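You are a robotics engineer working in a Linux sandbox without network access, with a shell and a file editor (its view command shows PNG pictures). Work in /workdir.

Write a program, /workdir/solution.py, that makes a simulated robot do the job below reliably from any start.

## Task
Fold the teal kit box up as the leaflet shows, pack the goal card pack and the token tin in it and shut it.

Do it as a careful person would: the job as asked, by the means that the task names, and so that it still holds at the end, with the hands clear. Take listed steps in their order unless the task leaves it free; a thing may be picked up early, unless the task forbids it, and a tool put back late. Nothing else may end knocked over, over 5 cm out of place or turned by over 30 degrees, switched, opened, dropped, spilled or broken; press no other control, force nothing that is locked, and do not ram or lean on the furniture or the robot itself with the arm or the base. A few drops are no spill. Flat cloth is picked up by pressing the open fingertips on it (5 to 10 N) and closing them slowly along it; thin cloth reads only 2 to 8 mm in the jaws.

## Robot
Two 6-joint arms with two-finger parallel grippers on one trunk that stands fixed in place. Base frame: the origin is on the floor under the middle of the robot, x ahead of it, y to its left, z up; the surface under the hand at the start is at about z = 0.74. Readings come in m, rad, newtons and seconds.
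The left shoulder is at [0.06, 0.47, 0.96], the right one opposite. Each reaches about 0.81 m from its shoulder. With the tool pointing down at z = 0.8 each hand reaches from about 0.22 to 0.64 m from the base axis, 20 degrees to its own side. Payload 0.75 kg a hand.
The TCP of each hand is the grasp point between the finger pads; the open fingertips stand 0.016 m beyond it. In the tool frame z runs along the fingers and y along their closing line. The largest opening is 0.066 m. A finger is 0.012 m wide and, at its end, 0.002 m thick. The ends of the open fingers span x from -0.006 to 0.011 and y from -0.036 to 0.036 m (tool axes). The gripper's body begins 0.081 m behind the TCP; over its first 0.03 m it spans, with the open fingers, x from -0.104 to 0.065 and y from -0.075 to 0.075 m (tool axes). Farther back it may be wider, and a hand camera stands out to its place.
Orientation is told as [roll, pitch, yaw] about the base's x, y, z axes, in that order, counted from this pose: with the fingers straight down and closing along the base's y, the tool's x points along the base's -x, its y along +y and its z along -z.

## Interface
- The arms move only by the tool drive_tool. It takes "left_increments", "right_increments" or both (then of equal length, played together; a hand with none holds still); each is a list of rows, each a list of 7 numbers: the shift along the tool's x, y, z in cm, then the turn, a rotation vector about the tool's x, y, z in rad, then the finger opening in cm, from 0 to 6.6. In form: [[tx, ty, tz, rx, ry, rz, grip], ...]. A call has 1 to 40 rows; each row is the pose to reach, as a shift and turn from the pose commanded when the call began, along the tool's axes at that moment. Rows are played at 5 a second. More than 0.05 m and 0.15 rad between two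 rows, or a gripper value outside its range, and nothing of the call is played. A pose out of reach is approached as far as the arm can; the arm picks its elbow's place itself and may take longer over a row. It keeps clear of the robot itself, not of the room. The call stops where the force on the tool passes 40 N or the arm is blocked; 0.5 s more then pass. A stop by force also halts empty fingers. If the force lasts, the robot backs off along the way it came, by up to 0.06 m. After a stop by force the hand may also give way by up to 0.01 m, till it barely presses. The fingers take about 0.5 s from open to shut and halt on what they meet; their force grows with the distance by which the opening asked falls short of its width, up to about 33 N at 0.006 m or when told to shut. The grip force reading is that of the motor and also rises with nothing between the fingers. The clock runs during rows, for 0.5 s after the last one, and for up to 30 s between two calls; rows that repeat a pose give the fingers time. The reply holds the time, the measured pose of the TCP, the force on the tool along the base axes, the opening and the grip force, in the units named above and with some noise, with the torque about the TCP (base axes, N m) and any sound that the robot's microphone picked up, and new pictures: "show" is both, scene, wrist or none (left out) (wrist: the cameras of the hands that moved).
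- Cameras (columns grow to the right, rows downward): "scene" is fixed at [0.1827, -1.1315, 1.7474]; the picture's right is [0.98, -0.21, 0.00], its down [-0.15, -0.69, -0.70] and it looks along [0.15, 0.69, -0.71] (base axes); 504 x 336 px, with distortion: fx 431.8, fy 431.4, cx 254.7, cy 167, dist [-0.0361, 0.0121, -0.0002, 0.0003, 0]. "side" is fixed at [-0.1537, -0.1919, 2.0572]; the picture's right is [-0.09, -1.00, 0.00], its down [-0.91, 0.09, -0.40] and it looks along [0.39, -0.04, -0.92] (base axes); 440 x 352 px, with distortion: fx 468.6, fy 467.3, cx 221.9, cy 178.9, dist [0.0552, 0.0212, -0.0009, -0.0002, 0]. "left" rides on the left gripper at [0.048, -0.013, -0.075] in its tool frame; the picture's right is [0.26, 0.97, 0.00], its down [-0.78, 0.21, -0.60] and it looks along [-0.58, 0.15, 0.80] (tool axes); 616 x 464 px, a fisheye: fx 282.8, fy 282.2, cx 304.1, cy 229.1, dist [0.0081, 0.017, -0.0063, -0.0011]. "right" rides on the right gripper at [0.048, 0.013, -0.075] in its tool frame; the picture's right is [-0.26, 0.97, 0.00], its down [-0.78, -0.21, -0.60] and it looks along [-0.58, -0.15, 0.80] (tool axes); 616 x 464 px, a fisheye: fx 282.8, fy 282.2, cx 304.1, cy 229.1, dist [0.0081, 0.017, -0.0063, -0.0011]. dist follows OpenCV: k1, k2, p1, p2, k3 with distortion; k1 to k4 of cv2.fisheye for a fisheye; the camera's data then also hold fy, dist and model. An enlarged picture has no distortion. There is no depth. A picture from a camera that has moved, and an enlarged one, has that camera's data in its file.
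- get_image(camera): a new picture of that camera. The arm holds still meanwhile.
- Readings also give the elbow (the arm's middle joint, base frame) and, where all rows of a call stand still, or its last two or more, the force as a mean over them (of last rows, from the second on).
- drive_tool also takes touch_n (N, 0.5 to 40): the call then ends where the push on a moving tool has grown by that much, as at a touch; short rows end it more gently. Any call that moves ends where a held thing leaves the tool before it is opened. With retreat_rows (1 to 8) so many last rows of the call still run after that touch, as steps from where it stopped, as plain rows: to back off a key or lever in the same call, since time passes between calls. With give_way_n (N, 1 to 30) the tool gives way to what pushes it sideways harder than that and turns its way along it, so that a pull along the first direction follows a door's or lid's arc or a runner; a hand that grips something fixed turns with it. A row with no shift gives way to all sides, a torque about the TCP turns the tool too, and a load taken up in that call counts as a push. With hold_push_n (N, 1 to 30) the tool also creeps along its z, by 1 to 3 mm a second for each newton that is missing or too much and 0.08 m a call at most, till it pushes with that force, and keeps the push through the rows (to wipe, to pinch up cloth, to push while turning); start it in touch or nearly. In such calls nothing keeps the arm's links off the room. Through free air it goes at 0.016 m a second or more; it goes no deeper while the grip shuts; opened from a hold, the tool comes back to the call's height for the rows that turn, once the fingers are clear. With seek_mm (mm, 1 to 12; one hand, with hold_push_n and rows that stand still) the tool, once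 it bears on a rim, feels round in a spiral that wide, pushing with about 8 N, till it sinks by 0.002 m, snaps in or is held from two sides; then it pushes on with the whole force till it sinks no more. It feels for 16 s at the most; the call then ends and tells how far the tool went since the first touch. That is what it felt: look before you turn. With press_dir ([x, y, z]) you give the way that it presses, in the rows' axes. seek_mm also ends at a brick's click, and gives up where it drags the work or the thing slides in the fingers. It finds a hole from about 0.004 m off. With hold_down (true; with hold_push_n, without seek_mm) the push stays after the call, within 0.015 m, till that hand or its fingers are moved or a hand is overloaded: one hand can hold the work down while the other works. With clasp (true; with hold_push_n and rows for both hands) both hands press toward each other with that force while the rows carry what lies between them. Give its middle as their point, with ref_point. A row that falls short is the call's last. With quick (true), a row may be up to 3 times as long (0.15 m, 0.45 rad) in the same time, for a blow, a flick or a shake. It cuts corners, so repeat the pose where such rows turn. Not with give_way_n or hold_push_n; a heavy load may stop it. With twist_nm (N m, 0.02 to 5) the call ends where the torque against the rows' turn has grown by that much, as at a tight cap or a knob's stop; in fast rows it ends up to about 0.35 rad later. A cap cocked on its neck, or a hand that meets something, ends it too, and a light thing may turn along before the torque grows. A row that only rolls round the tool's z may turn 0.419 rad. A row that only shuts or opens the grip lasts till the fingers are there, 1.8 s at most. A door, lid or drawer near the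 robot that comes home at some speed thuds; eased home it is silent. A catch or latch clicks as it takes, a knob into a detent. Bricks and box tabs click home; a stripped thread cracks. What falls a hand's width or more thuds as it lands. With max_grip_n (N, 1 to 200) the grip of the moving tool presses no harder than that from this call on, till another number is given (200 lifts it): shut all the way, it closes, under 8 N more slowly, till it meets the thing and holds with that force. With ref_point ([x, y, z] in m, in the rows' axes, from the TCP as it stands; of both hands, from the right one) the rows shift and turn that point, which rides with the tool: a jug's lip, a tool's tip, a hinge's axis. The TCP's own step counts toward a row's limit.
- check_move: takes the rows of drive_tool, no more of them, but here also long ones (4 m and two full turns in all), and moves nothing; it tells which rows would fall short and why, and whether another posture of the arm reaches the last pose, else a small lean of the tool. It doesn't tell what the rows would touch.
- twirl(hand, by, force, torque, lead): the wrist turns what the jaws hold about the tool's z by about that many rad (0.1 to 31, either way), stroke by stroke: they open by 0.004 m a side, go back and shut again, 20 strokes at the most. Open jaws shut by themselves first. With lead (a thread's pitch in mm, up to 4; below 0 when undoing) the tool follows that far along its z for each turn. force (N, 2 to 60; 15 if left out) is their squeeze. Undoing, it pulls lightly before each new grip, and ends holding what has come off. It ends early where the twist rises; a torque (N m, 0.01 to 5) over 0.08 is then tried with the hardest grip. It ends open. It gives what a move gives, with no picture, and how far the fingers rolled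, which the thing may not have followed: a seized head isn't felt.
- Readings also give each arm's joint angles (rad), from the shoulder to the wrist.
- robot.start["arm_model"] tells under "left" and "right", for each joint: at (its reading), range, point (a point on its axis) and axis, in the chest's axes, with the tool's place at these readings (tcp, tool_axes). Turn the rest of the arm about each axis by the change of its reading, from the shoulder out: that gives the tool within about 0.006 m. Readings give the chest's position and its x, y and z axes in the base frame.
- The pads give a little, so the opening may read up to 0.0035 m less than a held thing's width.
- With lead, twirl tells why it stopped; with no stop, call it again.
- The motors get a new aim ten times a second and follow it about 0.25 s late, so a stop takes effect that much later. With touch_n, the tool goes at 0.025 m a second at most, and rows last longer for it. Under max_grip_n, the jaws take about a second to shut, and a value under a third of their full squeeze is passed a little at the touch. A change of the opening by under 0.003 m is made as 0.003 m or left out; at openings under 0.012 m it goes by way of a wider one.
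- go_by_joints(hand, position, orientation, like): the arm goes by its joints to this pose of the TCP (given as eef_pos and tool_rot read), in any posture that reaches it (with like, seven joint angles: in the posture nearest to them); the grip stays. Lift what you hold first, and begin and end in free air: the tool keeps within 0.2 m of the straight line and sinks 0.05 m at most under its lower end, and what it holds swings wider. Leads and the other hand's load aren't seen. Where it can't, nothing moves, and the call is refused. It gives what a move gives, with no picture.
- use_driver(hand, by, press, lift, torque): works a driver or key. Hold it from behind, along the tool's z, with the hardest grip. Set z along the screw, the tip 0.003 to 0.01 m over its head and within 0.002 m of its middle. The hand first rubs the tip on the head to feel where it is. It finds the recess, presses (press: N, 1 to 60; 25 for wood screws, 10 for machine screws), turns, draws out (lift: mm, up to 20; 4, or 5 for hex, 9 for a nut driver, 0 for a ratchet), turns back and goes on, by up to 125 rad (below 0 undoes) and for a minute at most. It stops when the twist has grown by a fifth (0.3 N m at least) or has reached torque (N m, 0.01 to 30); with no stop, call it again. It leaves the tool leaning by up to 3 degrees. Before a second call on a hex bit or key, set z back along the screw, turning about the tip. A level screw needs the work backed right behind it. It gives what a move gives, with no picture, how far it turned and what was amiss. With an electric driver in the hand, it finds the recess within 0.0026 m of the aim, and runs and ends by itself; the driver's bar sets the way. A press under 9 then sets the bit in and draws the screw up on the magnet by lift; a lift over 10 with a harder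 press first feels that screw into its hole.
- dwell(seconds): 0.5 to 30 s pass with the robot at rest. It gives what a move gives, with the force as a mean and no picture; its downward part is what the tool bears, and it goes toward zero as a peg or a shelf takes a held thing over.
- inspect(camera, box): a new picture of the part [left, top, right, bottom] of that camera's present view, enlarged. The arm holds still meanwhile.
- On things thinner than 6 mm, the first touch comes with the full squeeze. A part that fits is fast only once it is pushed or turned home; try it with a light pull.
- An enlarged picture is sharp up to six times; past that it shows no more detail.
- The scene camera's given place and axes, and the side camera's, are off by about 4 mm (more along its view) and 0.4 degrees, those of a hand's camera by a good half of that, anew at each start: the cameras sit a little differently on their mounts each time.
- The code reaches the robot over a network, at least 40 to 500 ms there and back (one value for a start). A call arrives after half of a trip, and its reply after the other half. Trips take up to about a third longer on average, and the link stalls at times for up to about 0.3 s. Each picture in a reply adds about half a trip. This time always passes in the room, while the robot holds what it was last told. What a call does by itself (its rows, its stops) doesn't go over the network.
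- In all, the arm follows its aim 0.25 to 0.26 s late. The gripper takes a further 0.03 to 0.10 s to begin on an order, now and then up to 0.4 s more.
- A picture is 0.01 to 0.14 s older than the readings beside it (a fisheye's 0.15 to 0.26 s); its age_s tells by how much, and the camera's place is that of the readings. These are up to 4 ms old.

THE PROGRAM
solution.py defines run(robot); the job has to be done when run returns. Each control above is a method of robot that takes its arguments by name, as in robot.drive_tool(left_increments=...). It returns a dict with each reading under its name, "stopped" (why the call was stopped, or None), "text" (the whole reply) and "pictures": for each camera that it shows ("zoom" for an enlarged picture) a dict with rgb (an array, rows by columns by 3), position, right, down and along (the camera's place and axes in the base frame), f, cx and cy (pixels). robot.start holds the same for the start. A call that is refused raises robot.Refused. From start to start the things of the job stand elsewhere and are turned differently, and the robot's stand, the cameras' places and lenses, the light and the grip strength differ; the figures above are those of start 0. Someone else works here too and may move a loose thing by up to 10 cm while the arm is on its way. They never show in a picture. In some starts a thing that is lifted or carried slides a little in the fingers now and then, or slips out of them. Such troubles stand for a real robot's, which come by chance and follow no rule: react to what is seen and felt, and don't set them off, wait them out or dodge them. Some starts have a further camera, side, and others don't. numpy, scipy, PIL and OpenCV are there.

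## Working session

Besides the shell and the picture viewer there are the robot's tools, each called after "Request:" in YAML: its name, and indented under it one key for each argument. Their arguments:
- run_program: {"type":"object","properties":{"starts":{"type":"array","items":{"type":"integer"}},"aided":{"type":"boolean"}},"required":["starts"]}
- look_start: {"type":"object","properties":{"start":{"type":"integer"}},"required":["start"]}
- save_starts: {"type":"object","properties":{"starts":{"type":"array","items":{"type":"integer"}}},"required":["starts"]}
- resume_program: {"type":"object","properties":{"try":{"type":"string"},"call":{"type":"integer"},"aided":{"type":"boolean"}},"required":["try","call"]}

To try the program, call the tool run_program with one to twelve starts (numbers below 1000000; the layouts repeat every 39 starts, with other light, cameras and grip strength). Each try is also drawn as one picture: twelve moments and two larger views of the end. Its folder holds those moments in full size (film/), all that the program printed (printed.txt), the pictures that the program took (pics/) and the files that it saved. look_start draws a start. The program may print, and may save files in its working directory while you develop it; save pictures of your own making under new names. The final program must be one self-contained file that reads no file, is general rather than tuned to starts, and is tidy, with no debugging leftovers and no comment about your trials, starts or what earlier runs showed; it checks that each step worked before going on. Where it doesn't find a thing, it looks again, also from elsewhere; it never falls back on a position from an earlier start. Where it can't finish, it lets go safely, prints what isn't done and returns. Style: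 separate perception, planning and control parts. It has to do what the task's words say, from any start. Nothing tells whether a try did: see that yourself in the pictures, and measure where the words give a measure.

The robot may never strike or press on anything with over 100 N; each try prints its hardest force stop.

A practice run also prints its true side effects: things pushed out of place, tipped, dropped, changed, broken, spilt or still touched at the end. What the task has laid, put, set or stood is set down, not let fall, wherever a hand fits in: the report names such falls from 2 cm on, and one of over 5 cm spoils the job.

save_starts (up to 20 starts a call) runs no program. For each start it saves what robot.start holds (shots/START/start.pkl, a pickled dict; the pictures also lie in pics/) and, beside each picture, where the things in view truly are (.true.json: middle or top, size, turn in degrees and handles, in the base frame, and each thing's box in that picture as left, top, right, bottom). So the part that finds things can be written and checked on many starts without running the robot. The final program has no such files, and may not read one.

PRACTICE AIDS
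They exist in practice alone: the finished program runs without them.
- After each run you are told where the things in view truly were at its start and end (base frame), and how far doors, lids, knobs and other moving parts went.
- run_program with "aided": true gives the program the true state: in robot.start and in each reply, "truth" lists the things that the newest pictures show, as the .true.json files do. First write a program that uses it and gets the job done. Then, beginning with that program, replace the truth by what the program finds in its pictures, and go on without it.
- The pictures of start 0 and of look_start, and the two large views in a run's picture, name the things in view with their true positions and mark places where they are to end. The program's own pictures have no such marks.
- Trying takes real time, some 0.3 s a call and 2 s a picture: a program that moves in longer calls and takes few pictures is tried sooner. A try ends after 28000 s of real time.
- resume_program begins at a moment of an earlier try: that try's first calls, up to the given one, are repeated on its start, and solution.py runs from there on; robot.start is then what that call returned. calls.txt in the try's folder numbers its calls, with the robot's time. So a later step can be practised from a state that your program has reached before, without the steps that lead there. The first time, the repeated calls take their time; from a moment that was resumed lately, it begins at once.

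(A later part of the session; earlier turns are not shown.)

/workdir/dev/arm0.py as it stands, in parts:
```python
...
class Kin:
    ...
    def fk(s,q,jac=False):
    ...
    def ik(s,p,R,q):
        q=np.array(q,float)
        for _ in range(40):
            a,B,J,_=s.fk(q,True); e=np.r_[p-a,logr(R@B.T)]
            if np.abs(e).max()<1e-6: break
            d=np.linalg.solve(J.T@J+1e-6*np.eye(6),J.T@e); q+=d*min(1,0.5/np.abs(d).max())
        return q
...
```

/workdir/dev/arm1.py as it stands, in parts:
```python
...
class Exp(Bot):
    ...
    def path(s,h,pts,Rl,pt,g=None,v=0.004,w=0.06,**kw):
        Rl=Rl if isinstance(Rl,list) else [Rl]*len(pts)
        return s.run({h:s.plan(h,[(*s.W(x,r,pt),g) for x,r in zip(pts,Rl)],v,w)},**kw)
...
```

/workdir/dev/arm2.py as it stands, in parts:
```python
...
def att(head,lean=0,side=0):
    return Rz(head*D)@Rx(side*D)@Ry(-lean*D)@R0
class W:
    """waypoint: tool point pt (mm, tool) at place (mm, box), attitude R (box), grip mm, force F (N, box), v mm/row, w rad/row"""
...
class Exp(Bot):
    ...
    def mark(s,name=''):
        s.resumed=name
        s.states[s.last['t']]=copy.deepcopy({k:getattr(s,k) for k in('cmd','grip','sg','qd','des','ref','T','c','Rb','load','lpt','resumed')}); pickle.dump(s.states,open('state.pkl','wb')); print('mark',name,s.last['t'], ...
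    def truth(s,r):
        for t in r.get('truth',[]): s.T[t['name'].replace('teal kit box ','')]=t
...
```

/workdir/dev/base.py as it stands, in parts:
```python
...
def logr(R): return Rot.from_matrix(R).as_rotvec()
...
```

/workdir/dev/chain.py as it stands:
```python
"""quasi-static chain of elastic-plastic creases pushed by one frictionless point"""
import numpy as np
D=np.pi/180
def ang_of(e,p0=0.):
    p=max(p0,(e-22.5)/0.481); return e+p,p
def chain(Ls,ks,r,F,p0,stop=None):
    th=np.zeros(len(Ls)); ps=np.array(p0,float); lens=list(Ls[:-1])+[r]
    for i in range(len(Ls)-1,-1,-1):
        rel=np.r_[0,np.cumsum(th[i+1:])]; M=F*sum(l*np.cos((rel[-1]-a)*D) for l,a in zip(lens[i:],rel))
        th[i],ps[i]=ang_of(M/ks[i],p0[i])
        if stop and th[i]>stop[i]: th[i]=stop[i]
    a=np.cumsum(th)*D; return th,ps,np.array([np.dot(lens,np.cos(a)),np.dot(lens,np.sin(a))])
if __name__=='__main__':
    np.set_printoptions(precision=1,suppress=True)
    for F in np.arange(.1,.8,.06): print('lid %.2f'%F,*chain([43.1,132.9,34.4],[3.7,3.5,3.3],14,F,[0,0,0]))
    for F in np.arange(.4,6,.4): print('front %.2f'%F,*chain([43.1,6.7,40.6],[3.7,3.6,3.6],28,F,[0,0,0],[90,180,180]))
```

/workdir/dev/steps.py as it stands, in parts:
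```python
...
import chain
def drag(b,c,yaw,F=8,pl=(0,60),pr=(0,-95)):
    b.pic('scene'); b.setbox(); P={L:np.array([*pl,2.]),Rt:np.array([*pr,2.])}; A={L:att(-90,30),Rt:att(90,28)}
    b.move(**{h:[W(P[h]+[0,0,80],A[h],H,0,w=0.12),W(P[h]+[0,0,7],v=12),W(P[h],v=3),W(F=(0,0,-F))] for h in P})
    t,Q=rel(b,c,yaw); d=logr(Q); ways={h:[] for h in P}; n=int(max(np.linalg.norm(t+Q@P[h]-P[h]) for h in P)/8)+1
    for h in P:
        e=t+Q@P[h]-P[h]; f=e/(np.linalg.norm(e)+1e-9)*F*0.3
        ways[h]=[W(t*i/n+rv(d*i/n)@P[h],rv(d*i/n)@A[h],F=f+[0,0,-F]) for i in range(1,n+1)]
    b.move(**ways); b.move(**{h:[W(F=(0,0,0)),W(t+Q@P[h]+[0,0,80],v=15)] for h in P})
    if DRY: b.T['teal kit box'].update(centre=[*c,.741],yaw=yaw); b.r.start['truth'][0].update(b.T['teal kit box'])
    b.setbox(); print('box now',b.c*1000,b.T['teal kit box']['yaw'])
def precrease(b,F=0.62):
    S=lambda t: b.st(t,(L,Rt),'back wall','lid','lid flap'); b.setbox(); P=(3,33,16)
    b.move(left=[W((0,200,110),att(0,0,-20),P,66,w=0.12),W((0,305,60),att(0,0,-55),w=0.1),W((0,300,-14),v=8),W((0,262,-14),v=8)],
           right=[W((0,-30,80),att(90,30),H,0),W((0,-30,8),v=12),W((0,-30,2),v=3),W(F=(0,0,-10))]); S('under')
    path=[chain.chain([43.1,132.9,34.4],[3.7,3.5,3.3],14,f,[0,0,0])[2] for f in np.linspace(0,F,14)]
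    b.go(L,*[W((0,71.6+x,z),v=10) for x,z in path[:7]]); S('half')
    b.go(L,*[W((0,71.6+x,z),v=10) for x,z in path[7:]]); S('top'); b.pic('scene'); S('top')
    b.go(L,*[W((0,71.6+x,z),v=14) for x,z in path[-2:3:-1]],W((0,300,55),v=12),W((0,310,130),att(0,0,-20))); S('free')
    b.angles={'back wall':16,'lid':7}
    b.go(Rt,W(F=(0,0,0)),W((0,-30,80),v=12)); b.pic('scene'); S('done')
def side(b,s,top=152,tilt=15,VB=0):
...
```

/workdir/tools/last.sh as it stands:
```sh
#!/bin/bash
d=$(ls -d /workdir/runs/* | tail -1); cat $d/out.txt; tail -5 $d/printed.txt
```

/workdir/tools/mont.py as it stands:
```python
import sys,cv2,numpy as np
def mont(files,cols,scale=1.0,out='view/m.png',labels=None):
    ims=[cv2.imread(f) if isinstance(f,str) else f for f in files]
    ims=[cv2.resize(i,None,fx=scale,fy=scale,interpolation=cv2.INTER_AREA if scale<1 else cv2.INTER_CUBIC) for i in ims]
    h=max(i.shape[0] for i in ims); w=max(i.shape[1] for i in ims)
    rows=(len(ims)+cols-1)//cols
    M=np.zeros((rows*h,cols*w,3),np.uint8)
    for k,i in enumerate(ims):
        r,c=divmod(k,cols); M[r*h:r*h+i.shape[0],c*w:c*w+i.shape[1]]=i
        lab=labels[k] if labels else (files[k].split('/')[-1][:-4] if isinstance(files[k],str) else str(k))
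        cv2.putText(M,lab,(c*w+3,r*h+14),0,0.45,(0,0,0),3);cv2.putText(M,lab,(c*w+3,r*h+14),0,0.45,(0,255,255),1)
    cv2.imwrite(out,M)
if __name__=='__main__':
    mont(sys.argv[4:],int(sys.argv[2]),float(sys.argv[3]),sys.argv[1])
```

Request:
resume_program:
  try: "020_start0"
  call: 6
  aided: true

```text
start 0: the program crashed; ended at 49 s after 11 calls; force stops 0; side effects: none; picture: runs/024_start0/film.png
truly, at the start (base frame, m): teal kit box middle [0.326, -0.105, 0.741], turned -3.0 degrees; goal card pack middle [0.554, -0.119, 0.749], turned -78.0 degrees; teal kit box inside top [0.326, -0.103, 0.743], turned -3.0 degrees; token tin middle [0.527, 0.025, 0.749], turned -111.0 degrees; teal kit box inner wall middle [0.319, -0.247, 0.741], turned to 0.0 degrees (shut 90.0, open 0.0); teal kit box wall top middle [0.32, -0.223, 0.741], turned to -0.0 degrees (shut 90.0, open 0.0); teal kit box front wall middle [0.321, -0.198, 0.741], turned to -0.0 degrees (shut 90.0, open 0.0); teal kit box right front ear middle [0.426, -0.206, 0.741], turned to -0.0 degrees (shut 90.0, open 0.0); teal kit box lid middle [0.336, 0.076, 0.741], turned to 0.0 degrees (shut 90.0, open 0.0); teal kit box back wall middle [0.331, -0.012, 0.741], turned to -0.0 degrees (shut 90.0, open 0.0); teal kit box left front ear middle [0.216, -0.194, 0.741], turned to -0.0 degrees (shut 90.0, open 0.0); teal kit box right lid wing middle [0.432, 0.074, 0.741], turned to 0.0 degrees (shut 90.0, open 0.0); box leaflet middle [0.529, -0.475, 0.873], turned -90.0 degrees; teal kit box right back ear middle [0.436, -0.018, 0.741], turned to 0.0 degrees (shut 90.0, open 0.0); teal kit box lid flap middle [0.34, 0.159, 0.741], turned to 0.0 degrees (shut 90.0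, open 0.0); teal kit box left lid wing middle [0.241, 0.084, 0.741], turned to 0.0 degrees (shut 90.0, open 0.0)
truly, at the end (base frame, m): teal kit box middle [0.334, 0.038, 0.741], turned 1.0 degrees; goal card pack middle [0.554, -0.119, 0.749], turned -78.0 degrees; teal kit box inside top [0.334, 0.039, 0.743], turned 1.0 degrees; token tin middle [0.527, 0.025, 0.749], turned -111.0 degrees; teal kit box lid flap middle [0.329, 0.285, 0.82], turned to 1.5 degrees (shut 90.0, open 0.0); teal kit box front wall middle [0.337, -0.056, 0.742], turned to 0.0 degrees (shut 90.0, open 0.0); teal kit box wall top middle [0.337, -0.081, 0.742], turned to 0.1 degrees (shut 90.0, open 0.0); teal kit box left side middle [0.229, 0.035, 0.742], turned to 0.0 degrees (shut 90.0, open 0.0); teal kit box inner wall middle [0.338, -0.105, 0.742], turned to -0.0 degrees (shut 90.0, open 0.0); teal kit box right side middle [0.44, 0.04, 0.742], turned to 0.0 degrees (shut 90.0, open 0.0); teal kit box back wall middle [0.332, 0.129, 0.75], turned to 23.8 degrees (shut 90.0, open 0.0); teal kit box left front ear middle [0.231, -0.06, 0.742], turned to 0.0 degrees (shut 90.0, open 0.0); teal kit box lid middle [0.33, 0.209, 0.786], turned to 0.1 degrees (shut 90.0, open 0.0); teal kit box right front ear middle [0.442, -0.055, 0.742], turned to 0.0 degrees (shut 90.0, open 0.0); teal kit box right lid wing middle [0.426, 0.214, 0.787], turned to 0.0 degrees (shut 90.0, open 0.0); teal kit box left lid wing middle [0.235, 0.21, 0.787], turned to 0.1 degrees (shut 90.0, open 0.0)
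truly, parts that move: teal kit box inner wall turns from 90 (shut) to 0 (open) degrees: 0 at the start, 0 to 0 on the way, -0 at the end; teal kit box wall top turns from 90 (shut) to 0 (open) degrees: -0 at the start, -0 to 0.1 on the way, 0.1 at the end; teal kit box front wall turns from 90 (shut) to 0 (open) degrees: -0 at the start, -0 to -0 on the way, 0 at the end; teal kit box right front ear turns from 90 (shut) to 0 (open) degrees: -0 at the start, -0 to -0 on the way, 0 at the end; teal kit box lid turns from 90 (shut) to 0 (open) degrees: 0 at the start, 0 to 12.9 on the way, 0.1 at the end; teal kit box back wall turns from 90 (shut) to 0 (open) degrees: -0 at the start, -0 to 63.2 on the way, 23.8 at the end; teal kit box left front ear turns from 90 (shut) to 0 (open) degrees: -0 at the start, -0 to -0 on the way, 0 at the end; teal kit box right lid wing turns from 90 (shut) to 0 (open) degrees: 0 at the start, 0 to 0 on the way, 0 at the end
Traceback (most recent call last):
  File "solution.py", line 7, in run
    side(b,1); b.mark('far')
    ~~~~^^^^^
  File "/workdir/dev/steps.py", line 30, in side
    b.move(left=[W(hold+[0,0,80],att(-90,22),H,0,w=0.12),W(hold+[0,0,14],v=12),W(hold,v=3),W(F=(0,0,-20))],
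    ~~~~~~^^^^^^^^^^^^^^^^^^^^^^^^^^^^^^^^^^^^^^^^^^^^^^^^^^^^^^^^^^^^^^^^^^^^^^^^^^^^^^^^^^^^^^^^^^^^^^^^^
  File "/workdir/dev/arm2.py", line 70, in move
    assert np.linalg.norm(K.fk(q+s.cal[h])[0]-p)<1e-3 and q[2]>0.1 and (q>K.rng[:,0]+.03).all() and (q<K.rng[:,1]-.03).all(),('reach',h,p*1000,q/D)
           ^^^^^^^^^^^^^^^^^^^^^^^^^^^^^^^^^^^^^^^^^^^^^^^^^^^^^^^^^^^^^^^^^^^^^^^^^^^^^^^^^^^^^^^^^^^^^^^^^^^^^^^^^^^^^^^^^
AssertionError: ('reach', 'right', array([444.9,  39.7, 776.3]), array([ 44.6,  69.2,  33.2,  32.5,  67.8, -53.7]))
```

```bash
cd /workdir && tools/last.sh | cut -c1-170
```

```text
resume 15.1 15.1
box now [334.  37. 740.] 1.0
mark p1b 24.0 wall 9
under l [ -3.7 262.  -13.8] e[-3.7  0.   0.2] F[-1 -1 -2] r [  0.3 -27.9   1.8] e[ 0.3  2.1 -0.2] F[ 3  2 -9] bw=0.0 l=-0.0 lf=0.0 box 0 0 1 y1 t0
half l [ -1.5 244.2  76.4] e[-1.5 -0.3 -0.6] F[1 0 6] r [  0.1 -28.    1.8] e[ 0.1  2.  -0.2] F[  3   3 -11] bw=14.7 l=12.4 lf=1.5 box 0 0 1 y1 t0
top l [  0.6 125.9 176.4] e[0.6 0.6 0. ] F[ 4 -3 -2] r [ -0.  -28.    1.1] e[-0.   2.  -0.9] F[  3   2 -11] bw=63.2 l=12.9 lf=1.5 box 0 0 1 y1 t0
top l [  0.6 125.9 176.4] e[0.6 0.6 0. ] F[ 4 -3 -2] r [ -0.  -28.    1.1] e[-0.   2.  -0.9] F[  3   2 -11] bw=63.2 l=12.9 lf=1.5 box 0 0 1 y1 t0
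free l [  1.7 309.7 132.1] e[ 1.7 -0.3  2.1] F[-1 -1  5] r [ -0.4 -28.2   1. ] e[-0.4  1.8 -1. ] F[  1   3 -13] bw=24.0 l=0.2 lf=1.5 box 0 0 1 y1 t0
done l [  2.5 309.8 132.6] e[ 2.5 -0.2  2.6] F[-2  1  4] r [  0.2 -28.7  81.5] e[0.2 1.3 1.5] F[-2 -2  5] bw=23.8 l=0.1 lf=1.5 box 0 1 1 y1 t0
mark pre 48.4 wall 32
           ^^^^^^^^^^^^^^^^^^^^^^^^^^^^^^^^^^^^^^^^^^^^^^^^^^^^^^^^^^^^^^^^^^^^^^^^^^^^^^^
  File "/workdir/dev/arm2.py", line 70, in move
    assert np.linalg.norm(K.fk(q+s.cal[h])[0]-p)<1e-3 and q[2]>0.1 and (q>K.rng[:,0]+.03).all() and (q<K.rng[:,1]-.03).all(),('reach',h,p*1000,q/D)
           ^^^^^^^^^^^^^^^^^^^^^^^^^^^^^^^^^^^^^^^^^^^^^^^^^^^^^^^^^^^^^^^^^^^^^^^^^^^^^^^^^^^^^^^^^^^^^^^^^^^^^^^^^^^^^^^^^
AssertionError: ('reach', 'right', array([444.9,  39.7, 776.3]), array([ 44.6,  69.2,  33.2,  32.5,  67.8, -53.7]))
```

```bash
cd /workdir && cat > /tmp/q.py <<'E'
import sys; sys.path.insert(0,'/workdir/dev'); sys.path.insert(0,'/workdir/tools')
from arm2 import *
from top import truth
st=pickle.load(open('/workdir/shots/0/start.pkl','rb'))
K={h:Kin(st['arm_model'][h],np.array([0,0,.96])) for h in(L,Rt)}
def sol(h,tip,R,pt):
    k=K[h]; p=np.array(tip)/1000-R@np.array(pt)/1000; q=k.at.copy(); p0,Ra=k.fk(q); d=logr(Ra.T@R)
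    for t in np.linspace(0,1,8): q=k.ik(p0+(p-p0)*t,Ra@rv(d*t),q)
    return q/D,np.linalg.norm(k.fk(q)[0]-p)*1000
for lean,tilt in((20,12),(30,5),(30,12),(38,12),(38,20)):
    out=[]
    for y in(-60,-30,0,30,60):
        x=380
        while True:
            q,e=sol(Rt,(x+5,y,740),att(90,lean,tilt),(9,-33,16))
            if e>1 or q[1]>66.5: break
            x+=5
        out.append(x)
    print(lean,tilt,out)
for n in range(20):
    t=truth(n); l=t.get('box leaflet'); b=t['teal kit box']; s=''
    if l: Q=(np.array([[1,1],[1,-1],[-1,-1],[-1,1]])*np.array(l['size'][:2])/2)@Rz(l['yaw']*D)[:2,:2].T+l['centre'][:2]; s='leaf x>%.0f y<%.0f'%(Q[:,0].min()*1000,Q[:,1].max()*1000)
    print(n,'box',np.array(b['centre'][:2])*1000,b['yaw'],s,*['%s %s %d'%(k[:4],np.array(t[k]['centre'][:2])*1000,t[k]['yaw']) for k in('goal card pack','token tin') if k in t])
E
python3 /tmp/q.py
```

```text
20 12 [525, 500, 475, 445, 410]
30 5 [570, 550, 525, 500, 470]
30 12 [545, 525, 505, 475, 445]
38 12 [560, 540, 520, 495, 470]
38 20 [530, 515, 495, 470, 440]
0 box [ 326. -105.] -3.0 leaf x>432 y<-265 goal [ 554. -119.] -78 toke [527.  25.] -111
1 box [288. -27.] -25.0  goal [ 555. -123.] -167 toke [516. 104.] 133
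2 box [320.  34.] -37.0  goal [ 571. -126.] -87 toke [547.  -4.] -156
3 box [329.   3.] -13.0  goal [513. -21.] -144 toke [527. 134.] -116
4 box [291.  11.] 30.0  goal [482. -78.] 2 toke [456. 125.] -113
5 box [251.  18.] -11.0  goal [485. -62.] -56 toke [443.  92.] -137
6 box [ 328. -173.] 25.0  goal [ 624. -110.] -146 toke [584.  71.] -53
7 box [387. -99.] 33.0 leaf x>482 y<-300 goal [629. -67.] -169 toke [546.  45.] 108
8 box [263.  -8.] 6.0  goal [476. -55.] 15 toke [463. 113.] 23
9 box [279. 116.] 17.0  goal [518.  20.] -123 toke [437. 200.] -169
10 box [309.  82.] 16.0  goal [504. -24.] -100 toke [524.  87.] 121
11 box [345. -57.] 25.0  goal [598. -99.] -1 toke [567.  51.] -147
12 box [435.   3.] 23.0  goal [624. 149.] -155 toke [620. -99.] -45
13 box [318. -37.] -9.0 leaf x>428 y<-246 goal [572.  99.] 31 toke [529. -65.] 79
14 box [290. -21.] -39.0  goal [545.  61.] -17 toke [529. 213.] 48
15 box [303. -32.] 12.0  goal [526. -70.] 84 toke [477. 193.] 107
16 box [263.  -2.] 32.0 leaf x>373 y<-156 goal [485.  20.] -40 toke [480. 189.] 50
17 box [353. -72.] -14.0  goal [ 563. -149.] -30 toke [609. -46.] -105
18 box [ 330. -159.] 16.0  goal [ 601. -222.] -164 toke [ 567. -105.] 20
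19 box [282.  93.] 2.0  goal [522.  83.] 146 toke [578. 197.] -95
```

```bash
cd /workdir && cp runs/024_start0/state.pkl dev/ && tail -3 runs/024_start0/calls.txt && python3 - <<'E'
s=open('dev/steps.py').read()
s=s.replace("pl=(0,60),pr=(0,-95)","pl=(0,35),pr=(0,-110)").replace("A={L:att(-90,30),Rt:att(90,28)}","A={L:att(-90,25),Rt:att(90,30)}").replace("VB=0):","VB=-12):").replace("att(-90,22),H,0,w=0.12),W(hold+[0,0,14],v=12)","att(-90,16),H,0,w=0.12),W(hold+[0,0,22],v=12)").replace("'back wall':16,'lid':7","'back wall':24")
open('dev/steps.py','w').write(s)
E
cat > solution.py <<'E'
import sys; sys.path.insert(0,'/workdir/dev')
from steps import *
def run(robot):
    sys.stdout=open('out.txt','w',buffering=1); b=Exp(robot); b.angles={'back wall':24}
    drag(b,(0.32,0.025),0); b.mark('p1c')
    side(b,1); b.mark('far')
    drag(b,(0.385,0.025),0); b.mark('p2')
    side(b,-1,tilt=10); b.mark('near')
E
python3 tools/dry.py 0 pre; grep CLEAR /tmp/dry/out.txt | head -20
```

```text
15 46.1 s drive_tool
16 48.4 s drive_tool
17 48.5 s get_image
dry ok 30 calls 115 s
```

```bash
cd /workdir && cat solution.py && cat dev/steps.py && cat dev/arm2.py
```

```text
import sys; sys.path.insert(0,'/workdir/dev')
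from steps import *
def run(robot):
    sys.stdout=open('out.txt','w',buffering=1); b=Exp(robot); b.angles={'back wall':24}
    drag(b,(0.32,0.025),0); b.mark('p1c')
    side(b,1); b.mark('far')
    drag(b,(0.385,0.025),0); b.mark('p2')
    side(b,-1,tilt=10); b.mark('near')
from arm2 import *
H=(9,0,16); UP=(3,0,16)
def rel(b,c,yaw):
    return b.Rb.T@(np.array([*c,0.74])-b.c)*1000,b.Rb.T@Rz(yaw*D)
import chain
def drag(b,c,yaw,F=8,pl=(0,35),pr=(0,-110)):
    b.pic('scene'); b.setbox(); P={L:np.array([*pl,2.]),Rt:np.array([*pr,2.])}; A={L:att(-90,25),Rt:att(90,30)}
    b.move(**{h:[W(P[h]+[0,0,80],A[h],H,0,w=0.12),W(P[h]+[0,0,7],v=12),W(P[h],v=3),W(F=(0,0,-F))] for h in P})
    t,Q=rel(b,c,yaw); d=logr(Q); ways={h:[] for h in P}; n=int(max(np.linalg.norm(t+Q@P[h]-P[h]) for h in P)/8)+1
    for h in P:
        e=t+Q@P[h]-P[h]; f=e/(np.linalg.norm(e)+1e-9)*F*0.3
        ways[h]=[W(t*i/n+rv(d*i/n)@P[h],rv(d*i/n)@A[h],F=f+[0,0,-F]) for i in range(1,n+1)]
    b.move(**ways); b.move(**{h:[W(F=(0,0,0)),W(t+Q@P[h]+[0,0,80],v=15)] for h in P})
    if DRY: b.T['teal kit box'].update(centre=[*c,.741],yaw=yaw); b.r.start['truth'][0].update(b.T['teal kit box'])
    b.setbox(); print('box now',b.c*1000,b.T['teal kit box']['yaw'])
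def precrease(b,F=0.62):
    S=lambda t: b.st(t,(L,Rt),'back wall','lid','lid flap'); b.setbox(); P=(3,33,16)
    b.move(left=[W((0,200,110),att(0,0,-20),P,66,w=0.12),W((0,305,60),att(0,0,-55),w=0.1),W((0,300,-14),v=8),W((0,262,-14),v=8)],
           right=[W((0,-30,80),att(90,30),H,0),W((0,-30,8),v=12),W((0,-30,2),v=3),W(F=(0,0,-10))]); S('under')
    path=[chain.chain([43.1,132.9,34.4],[3.7,3.5,3.3],14,f,[0,0,0])[2] for f in np.linspace(0,F,14)]
    b.go(L,*[W((0,71.6+x,z),v=10) for x,z in path[:7]]); S('half')
    b.go(L,*[W((0,71.6+x,z),v=10) for x,z in path[7:]]); S('top'); b.pic('scene'); S('top')
    b.go(L,*[W((0,71.6+x,z),v=14) for x,z in path[-2:3:-1]],W((0,300,55),v=12),W((0,310,130),att(0,0,-20))); S('free')
    b.angles={'back wall':24}
    b.go(Rt,W(F=(0,0,0)),W((0,-30,80),v=12)); b.pic('scene'); S('done')
def side(b,s,top=152,tilt=15,VB=-12):
    name='right side' if s>0 else 'left side'; S=lambda t: b.st(t,(L,Rt),name,'back wall'); b.setbox()
    O=(9,s*-33,16); AB=att(90,30 if s>0 else 20,s*tilt); hold=np.array([-s*40,100,2.])
    arc=lambda th,r=43,k=1:(s*(84+r*np.cos(th*D)),VB,k*r*np.sin(th*D))
    b.move(left=[W(hold+[0,0,80],att(-90,16),H,0,w=0.12),W(hold+[0,0,22],v=12),W(hold,v=3),W(F=(0,0,-20))],
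           right=[W((s*140,VB,70),AB,O,66),W((s*138,VB,10),v=12),W((s*138,VB,2),v=3),W()]); S('down'); b.pic('scene'); S('down')
    b.move(left=[W(n=2),W(F=(s*2,0,-20))],right=[W((s*125,VB,2),v=3),W(F=(-s*4,0,0),n=3)]); S('push')
    b.go(Rt,W(arc(15,43,.85),F=(-s*5,0,1),v=2),W(arc(30,43,.75),v=2)); S('30')
    b.go(Rt,W(arc(45,43,.7),F=(-s*5,0,1),v=2)); S('45')
    b.go(Rt,W(arc(60,40,.75),F=(-s*5,0,1),v=2),W(arc(90,30),F=(-s*4,0,0),v=3)); S('90')
    for th in(115,135,top):
        b.move(left=[W(F=(s*2*np.sin(th*D),0,-20))],right=[W(np.array(arc(th,32))+[0,0,1.35-1.35*np.cos(th*D)],F=(-s*4*np.sin(th*D),0,4*np.cos(th*D)),v=3)]); S('%d'%th)
    b.move(left=[W(F=(0,0,-20))],right=[W(arc(140,34),F=(0,0,0),v=4),*[W(arc(t,34),v=5) for t in(120,100,80)],W((s*100,VB,40),v=5),W((s*100,VB,85))]); S('free'); b.angles[name]=90
    b.go(L,W(F=(0,0,0)),W(hold+[0,0,80],v=12)); S('done')
from arm0 import *
import os,copy,time,sys,model
DRY=os.getcwd()=='/tmp/dry'
np.set_printoptions(precision=1,suppress=True,linewidth=170)
CAL0={'left':np.array([0.35,0.07,-0.07,-0.97,0.07,-0.41])*D,'right':np.array([-0.99,0.82,-1.04,1.05,2.01,0.67])*D}
KP=np.array([43,265,227,10.4,37,10.4])*1.3
L,Rt='left','right'
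def att(head,lean=0,side=0):
    return Rz(head*D)@Rx(side*D)@Ry(-lean*D)@R0
class W:
    """waypoint: tool point pt (mm, tool) at place (mm, box), attitude R (box), grip mm, force F (N, box), v mm/row, w rad/row"""
    def __init__(s,at=None,R=None,pt=None,g=None,F=None,v=20,w=0.08,n=1): s.at,s.R,s.pt,s.g,s.F,s.v,s.w,s.n=at,R,pt,g,F,v,w,n
class Exp(Bot):
    def __init__(s,robot,cal=CAL0):
        super().__init__(robot); s.cal=cal; s.sg={h:np.zeros(6) for h in s.kin}; s.qd={}; s.des={}; s.T={}; s.ref={}
        s.lpt={h:np.array([3.,0,16]) for h in s.kin}; s.load={h:np.zeros(3) for h in s.kin}; s.states={}; s.t0=time.time()
        s.truth(robot.start); s.resumed=None
        if os.path.exists('/workdir/dev/state.pkl') and robot.start['t']>1:
            st=pickle.load(open('/workdir/dev/state.pkl','rb')); k=min(st,key=lambda t:abs(t-robot.start['t'])); print('resume',k,robot.start['t']); s.__dict__.update(copy.deepcopy(st[k])); s.states={t:v for t,v in st.items() if t<=k}
        else: s.setbox()
    def rec(s,r,tag): super().rec(r,tag); s.truth(r)
    def mark(s,name=''):
        s.resumed=name
        s.states[s.last['t']]=copy.deepcopy({k:getattr(s,k) for k in('cmd','grip','sg','qd','des','ref','T','c','Rb','load','lpt','resumed')}); pickle.dump(s.states,open('state.pkl','wb')); print('mark',name,s.last['t'],'wall %.0f'%(time.time()-s.t0))
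    def truth(s,r):
        for t in r.get('truth',[]): s.T[t['name'].replace('teal kit box ','')]=t
    def setbox(s):
        b=s.T['teal kit box']; s.c=np.array([*b['centre'][:2],0.74]); yaw=b['yaw']*D
        s.Rb=Rz(yaw)
    def ang(s,*names):
        b=s.T['teal kit box']; now={t['name'].replace('teal kit box ','') for t in s.last.get('truth',[])}
        d=s.Rb.T@(np.array(b['centre'])-s.c)*1000
        return ' '.join('%s=%s%s'%(''.join(w[0] for w in n.split()),s.T.get(n,{}).get('now'),'' if n in now else '?') for n in names)+' box %d %d %d y%d t%d'%(*d.round(),b['yaw'],b['tilt'])
    def err(s,h,q,F,pt):
        p,R,J,P=s.kin[h].fk(q,True); hand=p-R[:,2]*0.12
        M=np.array([np.cross(hand-P[j],[0,0,-1])@J[3:,j] for j in range(6)])
        sag=np.array([0,0.04,0.032,0.12,0.15,0])*M
        fr=np.array([0.0017,0.002+0.028*abs(M[1]),0.0075,0.003,0.003,0.003])
        return sag-fr*s.sg[h]-J.T@np.r_[F,np.cross(R@pt/1000,F)]/KP
    def true(s,h): return s.kin[h].fk(s.q(h)+s.cal[h])
    def tip(s,h,pt=None):
        p,R=s.true(h); return s.Rb.T@(p+R@np.array(s.lpt[h] if pt is None else pt)/1000-s.c)*1000
    def aim(s,h,pt=None):
        p,R=s.des[h]; return s.Rb.T@(p+R@np.array(s.lpt[h] if pt is None else pt)/1000-s.c)*1000
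    def init(s,h,p,R,like=None):
        s.joints(h,p,R); s.qd[h]=s.kin[h].ik(p,R,s.q(h)); s.des[h]=s.kin[h].fk(s.qd[h]+s.cal[h]); s.ref[h]=s.qd[h].copy(); s.load[h]=np.zeros(3)
    def plan(s,h,ways):
        out=[]; p0,Rc=s.des[h]; g=s.grip[h]; F0=s.load[h]; pt=s.lpt[h]
        for k in ways:
            pt=pt if k.pt is None else np.array(k.pt,float); a=p0+Rc@pt/1000
            R=Rc if k.R is None else s.Rb@k.R; b=a if k.at is None else s.c+s.Rb@np.array(k.at,float)/1000
            F=F0 if k.F is None else s.Rb@np.array(k.F,float); g=g if k.g is None else k.g/1000; d=logr(Rc.T@R)
            n=int(max(k.n,np.ceil(max(np.linalg.norm(b-a)*1000/k.v,np.linalg.norm(d)/k.w,np.linalg.norm((F-F0)*[1,1,.5])/3.5)-1e-6)))
            k.used=n
            for i in range(1,n+1):
                t=i/n; Ri=Rc@rv(d*t); out.append((a+(b-a)*t-Ri@pt/1000,Ri,g,F0+(F-F0)*t,pt))
            p0,Rc,F0=out[-1][0],R,F
        return out
    def move(s,**kw):
        ways={h:kw.pop(h) for h in list(kw) if h in s.kin}; paths={h:s.plan(h,w) for h,w in ways.items()}
        if len(ways)==2 and len(ways[L])==len(ways[Rt]):
            for a,b in zip(ways[L],ways[Rt]): a.n=b.n=max(a.used,b.used)
            paths={h:s.plan(h,w) for h,w in ways.items()}
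        n=max(map(len,paths.values())); C={}; sing=None
        if DRY: s.check(paths,n)
        for h,path in paths.items():
            path=path+[path[-1]]*(n-len(path)); K=s.kin[h]; C[h]=[]; q=s.qd[h]
            for p,R,g,F,pt in path:
                q=K.ik(p,R,q+s.cal[h])-s.cal[h]
                assert np.linalg.norm(K.fk(q+s.cal[h])[0]-p)<1e-3 and q[2]>0.1 and (q>K.rng[:,0]+.03).all() and (q<K.rng[:,1]-.03).all(),('reach',h,p*1000,q/D)
                m=np.abs(q-s.ref[h])>0.002; s.sg[h]=np.where(m,np.sign(q-s.ref[h]),s.sg[h]); s.ref[h]=np.where(m,q,s.ref[h])
                C[h].append((*K.fk(q-s.err(h,q,F,pt)),g))
                if DRY and abs(q[4])<12*D: sing=round(q[4]/D)
            s.qd[h]=q; s.des[h]=path[-1][:2]; s.load[h]=F; s.lpt[h]=pt
        if sing is not None: print('   CLEAR singular',s.last['t'],sing)
        for i in range(0,n,40):
            r=s.rows({h:c[i:i+40] for h,c in C.items()},**(kw if i+40>=n else {}))
            ex=[l for l in r['text'].split('\n') if (':' not in l[:45] or l.startswith('stopped') or 'sound' in l) and 'allow a turn' not in l and l]
            if r['stopped'] or ex: print('!!',r['t'],r['stopped'],ex)
        return r
    def check(s,paths,n):
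        m={}
        for i in sorted(set(range(0,n,2))|{n-1}):
            X={}
            for h in s.des:
                p,R,g=(paths[h][min(i,len(paths[h])-1)][:3] if h in paths else (*s.des[h],s.grip[h])); X[h]={k:P@R.T+p*1000 for k,P in model.hand(g*1000).items()}
            A={h:np.vstack(list(x.values())) for h,x in X.items()}; d={'hands':model.cKDTree(A[L]).query(A[Rt][::2],distance_upper_bound=40)[0].min()}
            for h in paths:
                P=A[h]; d[h[0]+'-plate']=np.hypot(np.maximum(P[:,0]-170,0),np.maximum(np.abs(P[:,2]-811.5)-21.5,0)).min(); d[h[0]+'-table']=X[h]['body'][:,2].min()-740
                T=model.frames(getattr(s,'angles',{})); Y=(X[h]['body']-s.c*1000)@s.Rb
                for k in T: d[h[0]+'-'+k]=model.pdist(Y,T,k)
            for k,v in d.items(): m[k]=min(m.get(k,99),v)
            if d['hands']<12 and d['hands']==m['hands']:
                dd,ii=model.cKDTree(A[L]).query(A[Rt][::2]); j=dd.argmin(); loc=lambda h,x: ((x-(paths[h][min(i,len(paths[h])-1)][0] if h in paths else s.des[h][0])*1000)@(paths[h][min(i,len(paths[h])-1)][1] if h in paths else s.des[h][1])).round()
                where='row %d/%d left %s right %s'%(i,n,loc(L,A[L][ii[j]]),loc(Rt,A[Rt][::2][j]))
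        bad={k:round(v) for k,v in m.items() if v<12}
        if bad: print('   CLEAR %.1f'%s.last['t'],bad,where if 'hands' in bad else '')
    def go(s,h,*ways,**kw): return s.move(**{h:list(ways)},**kw)
    def look(s,r): s.truth(r); s.last=dict(s.last,truth=r.get('truth',[])); return r
    def zoom(s,cam,uvw,half):
        p=load_pic('/workdir/shots/0/pics/000_%s.png'%cam)
        c=proj(p,s.c+s.Rb@np.array(uvw)/1000); return s.look(s.r.inspect(camera=cam,box=[int(c[0]-half*1.3),int(c[1]-half),int(c[0]+half*1.3),int(c[1]+half)]))
    def pic(s,cam): return s.look(s.r.get_image(camera=cam))
    def st(s,tag,hs,*names):
        print(tag,*['%s %s e%s F%s'%(h[0],s.tip(h),s.tip(h)-s.aim(h),np.round(-s.Rb.T@s.last[h+'_force']).astype(int)) for h in hs],s.ang(*names))
```

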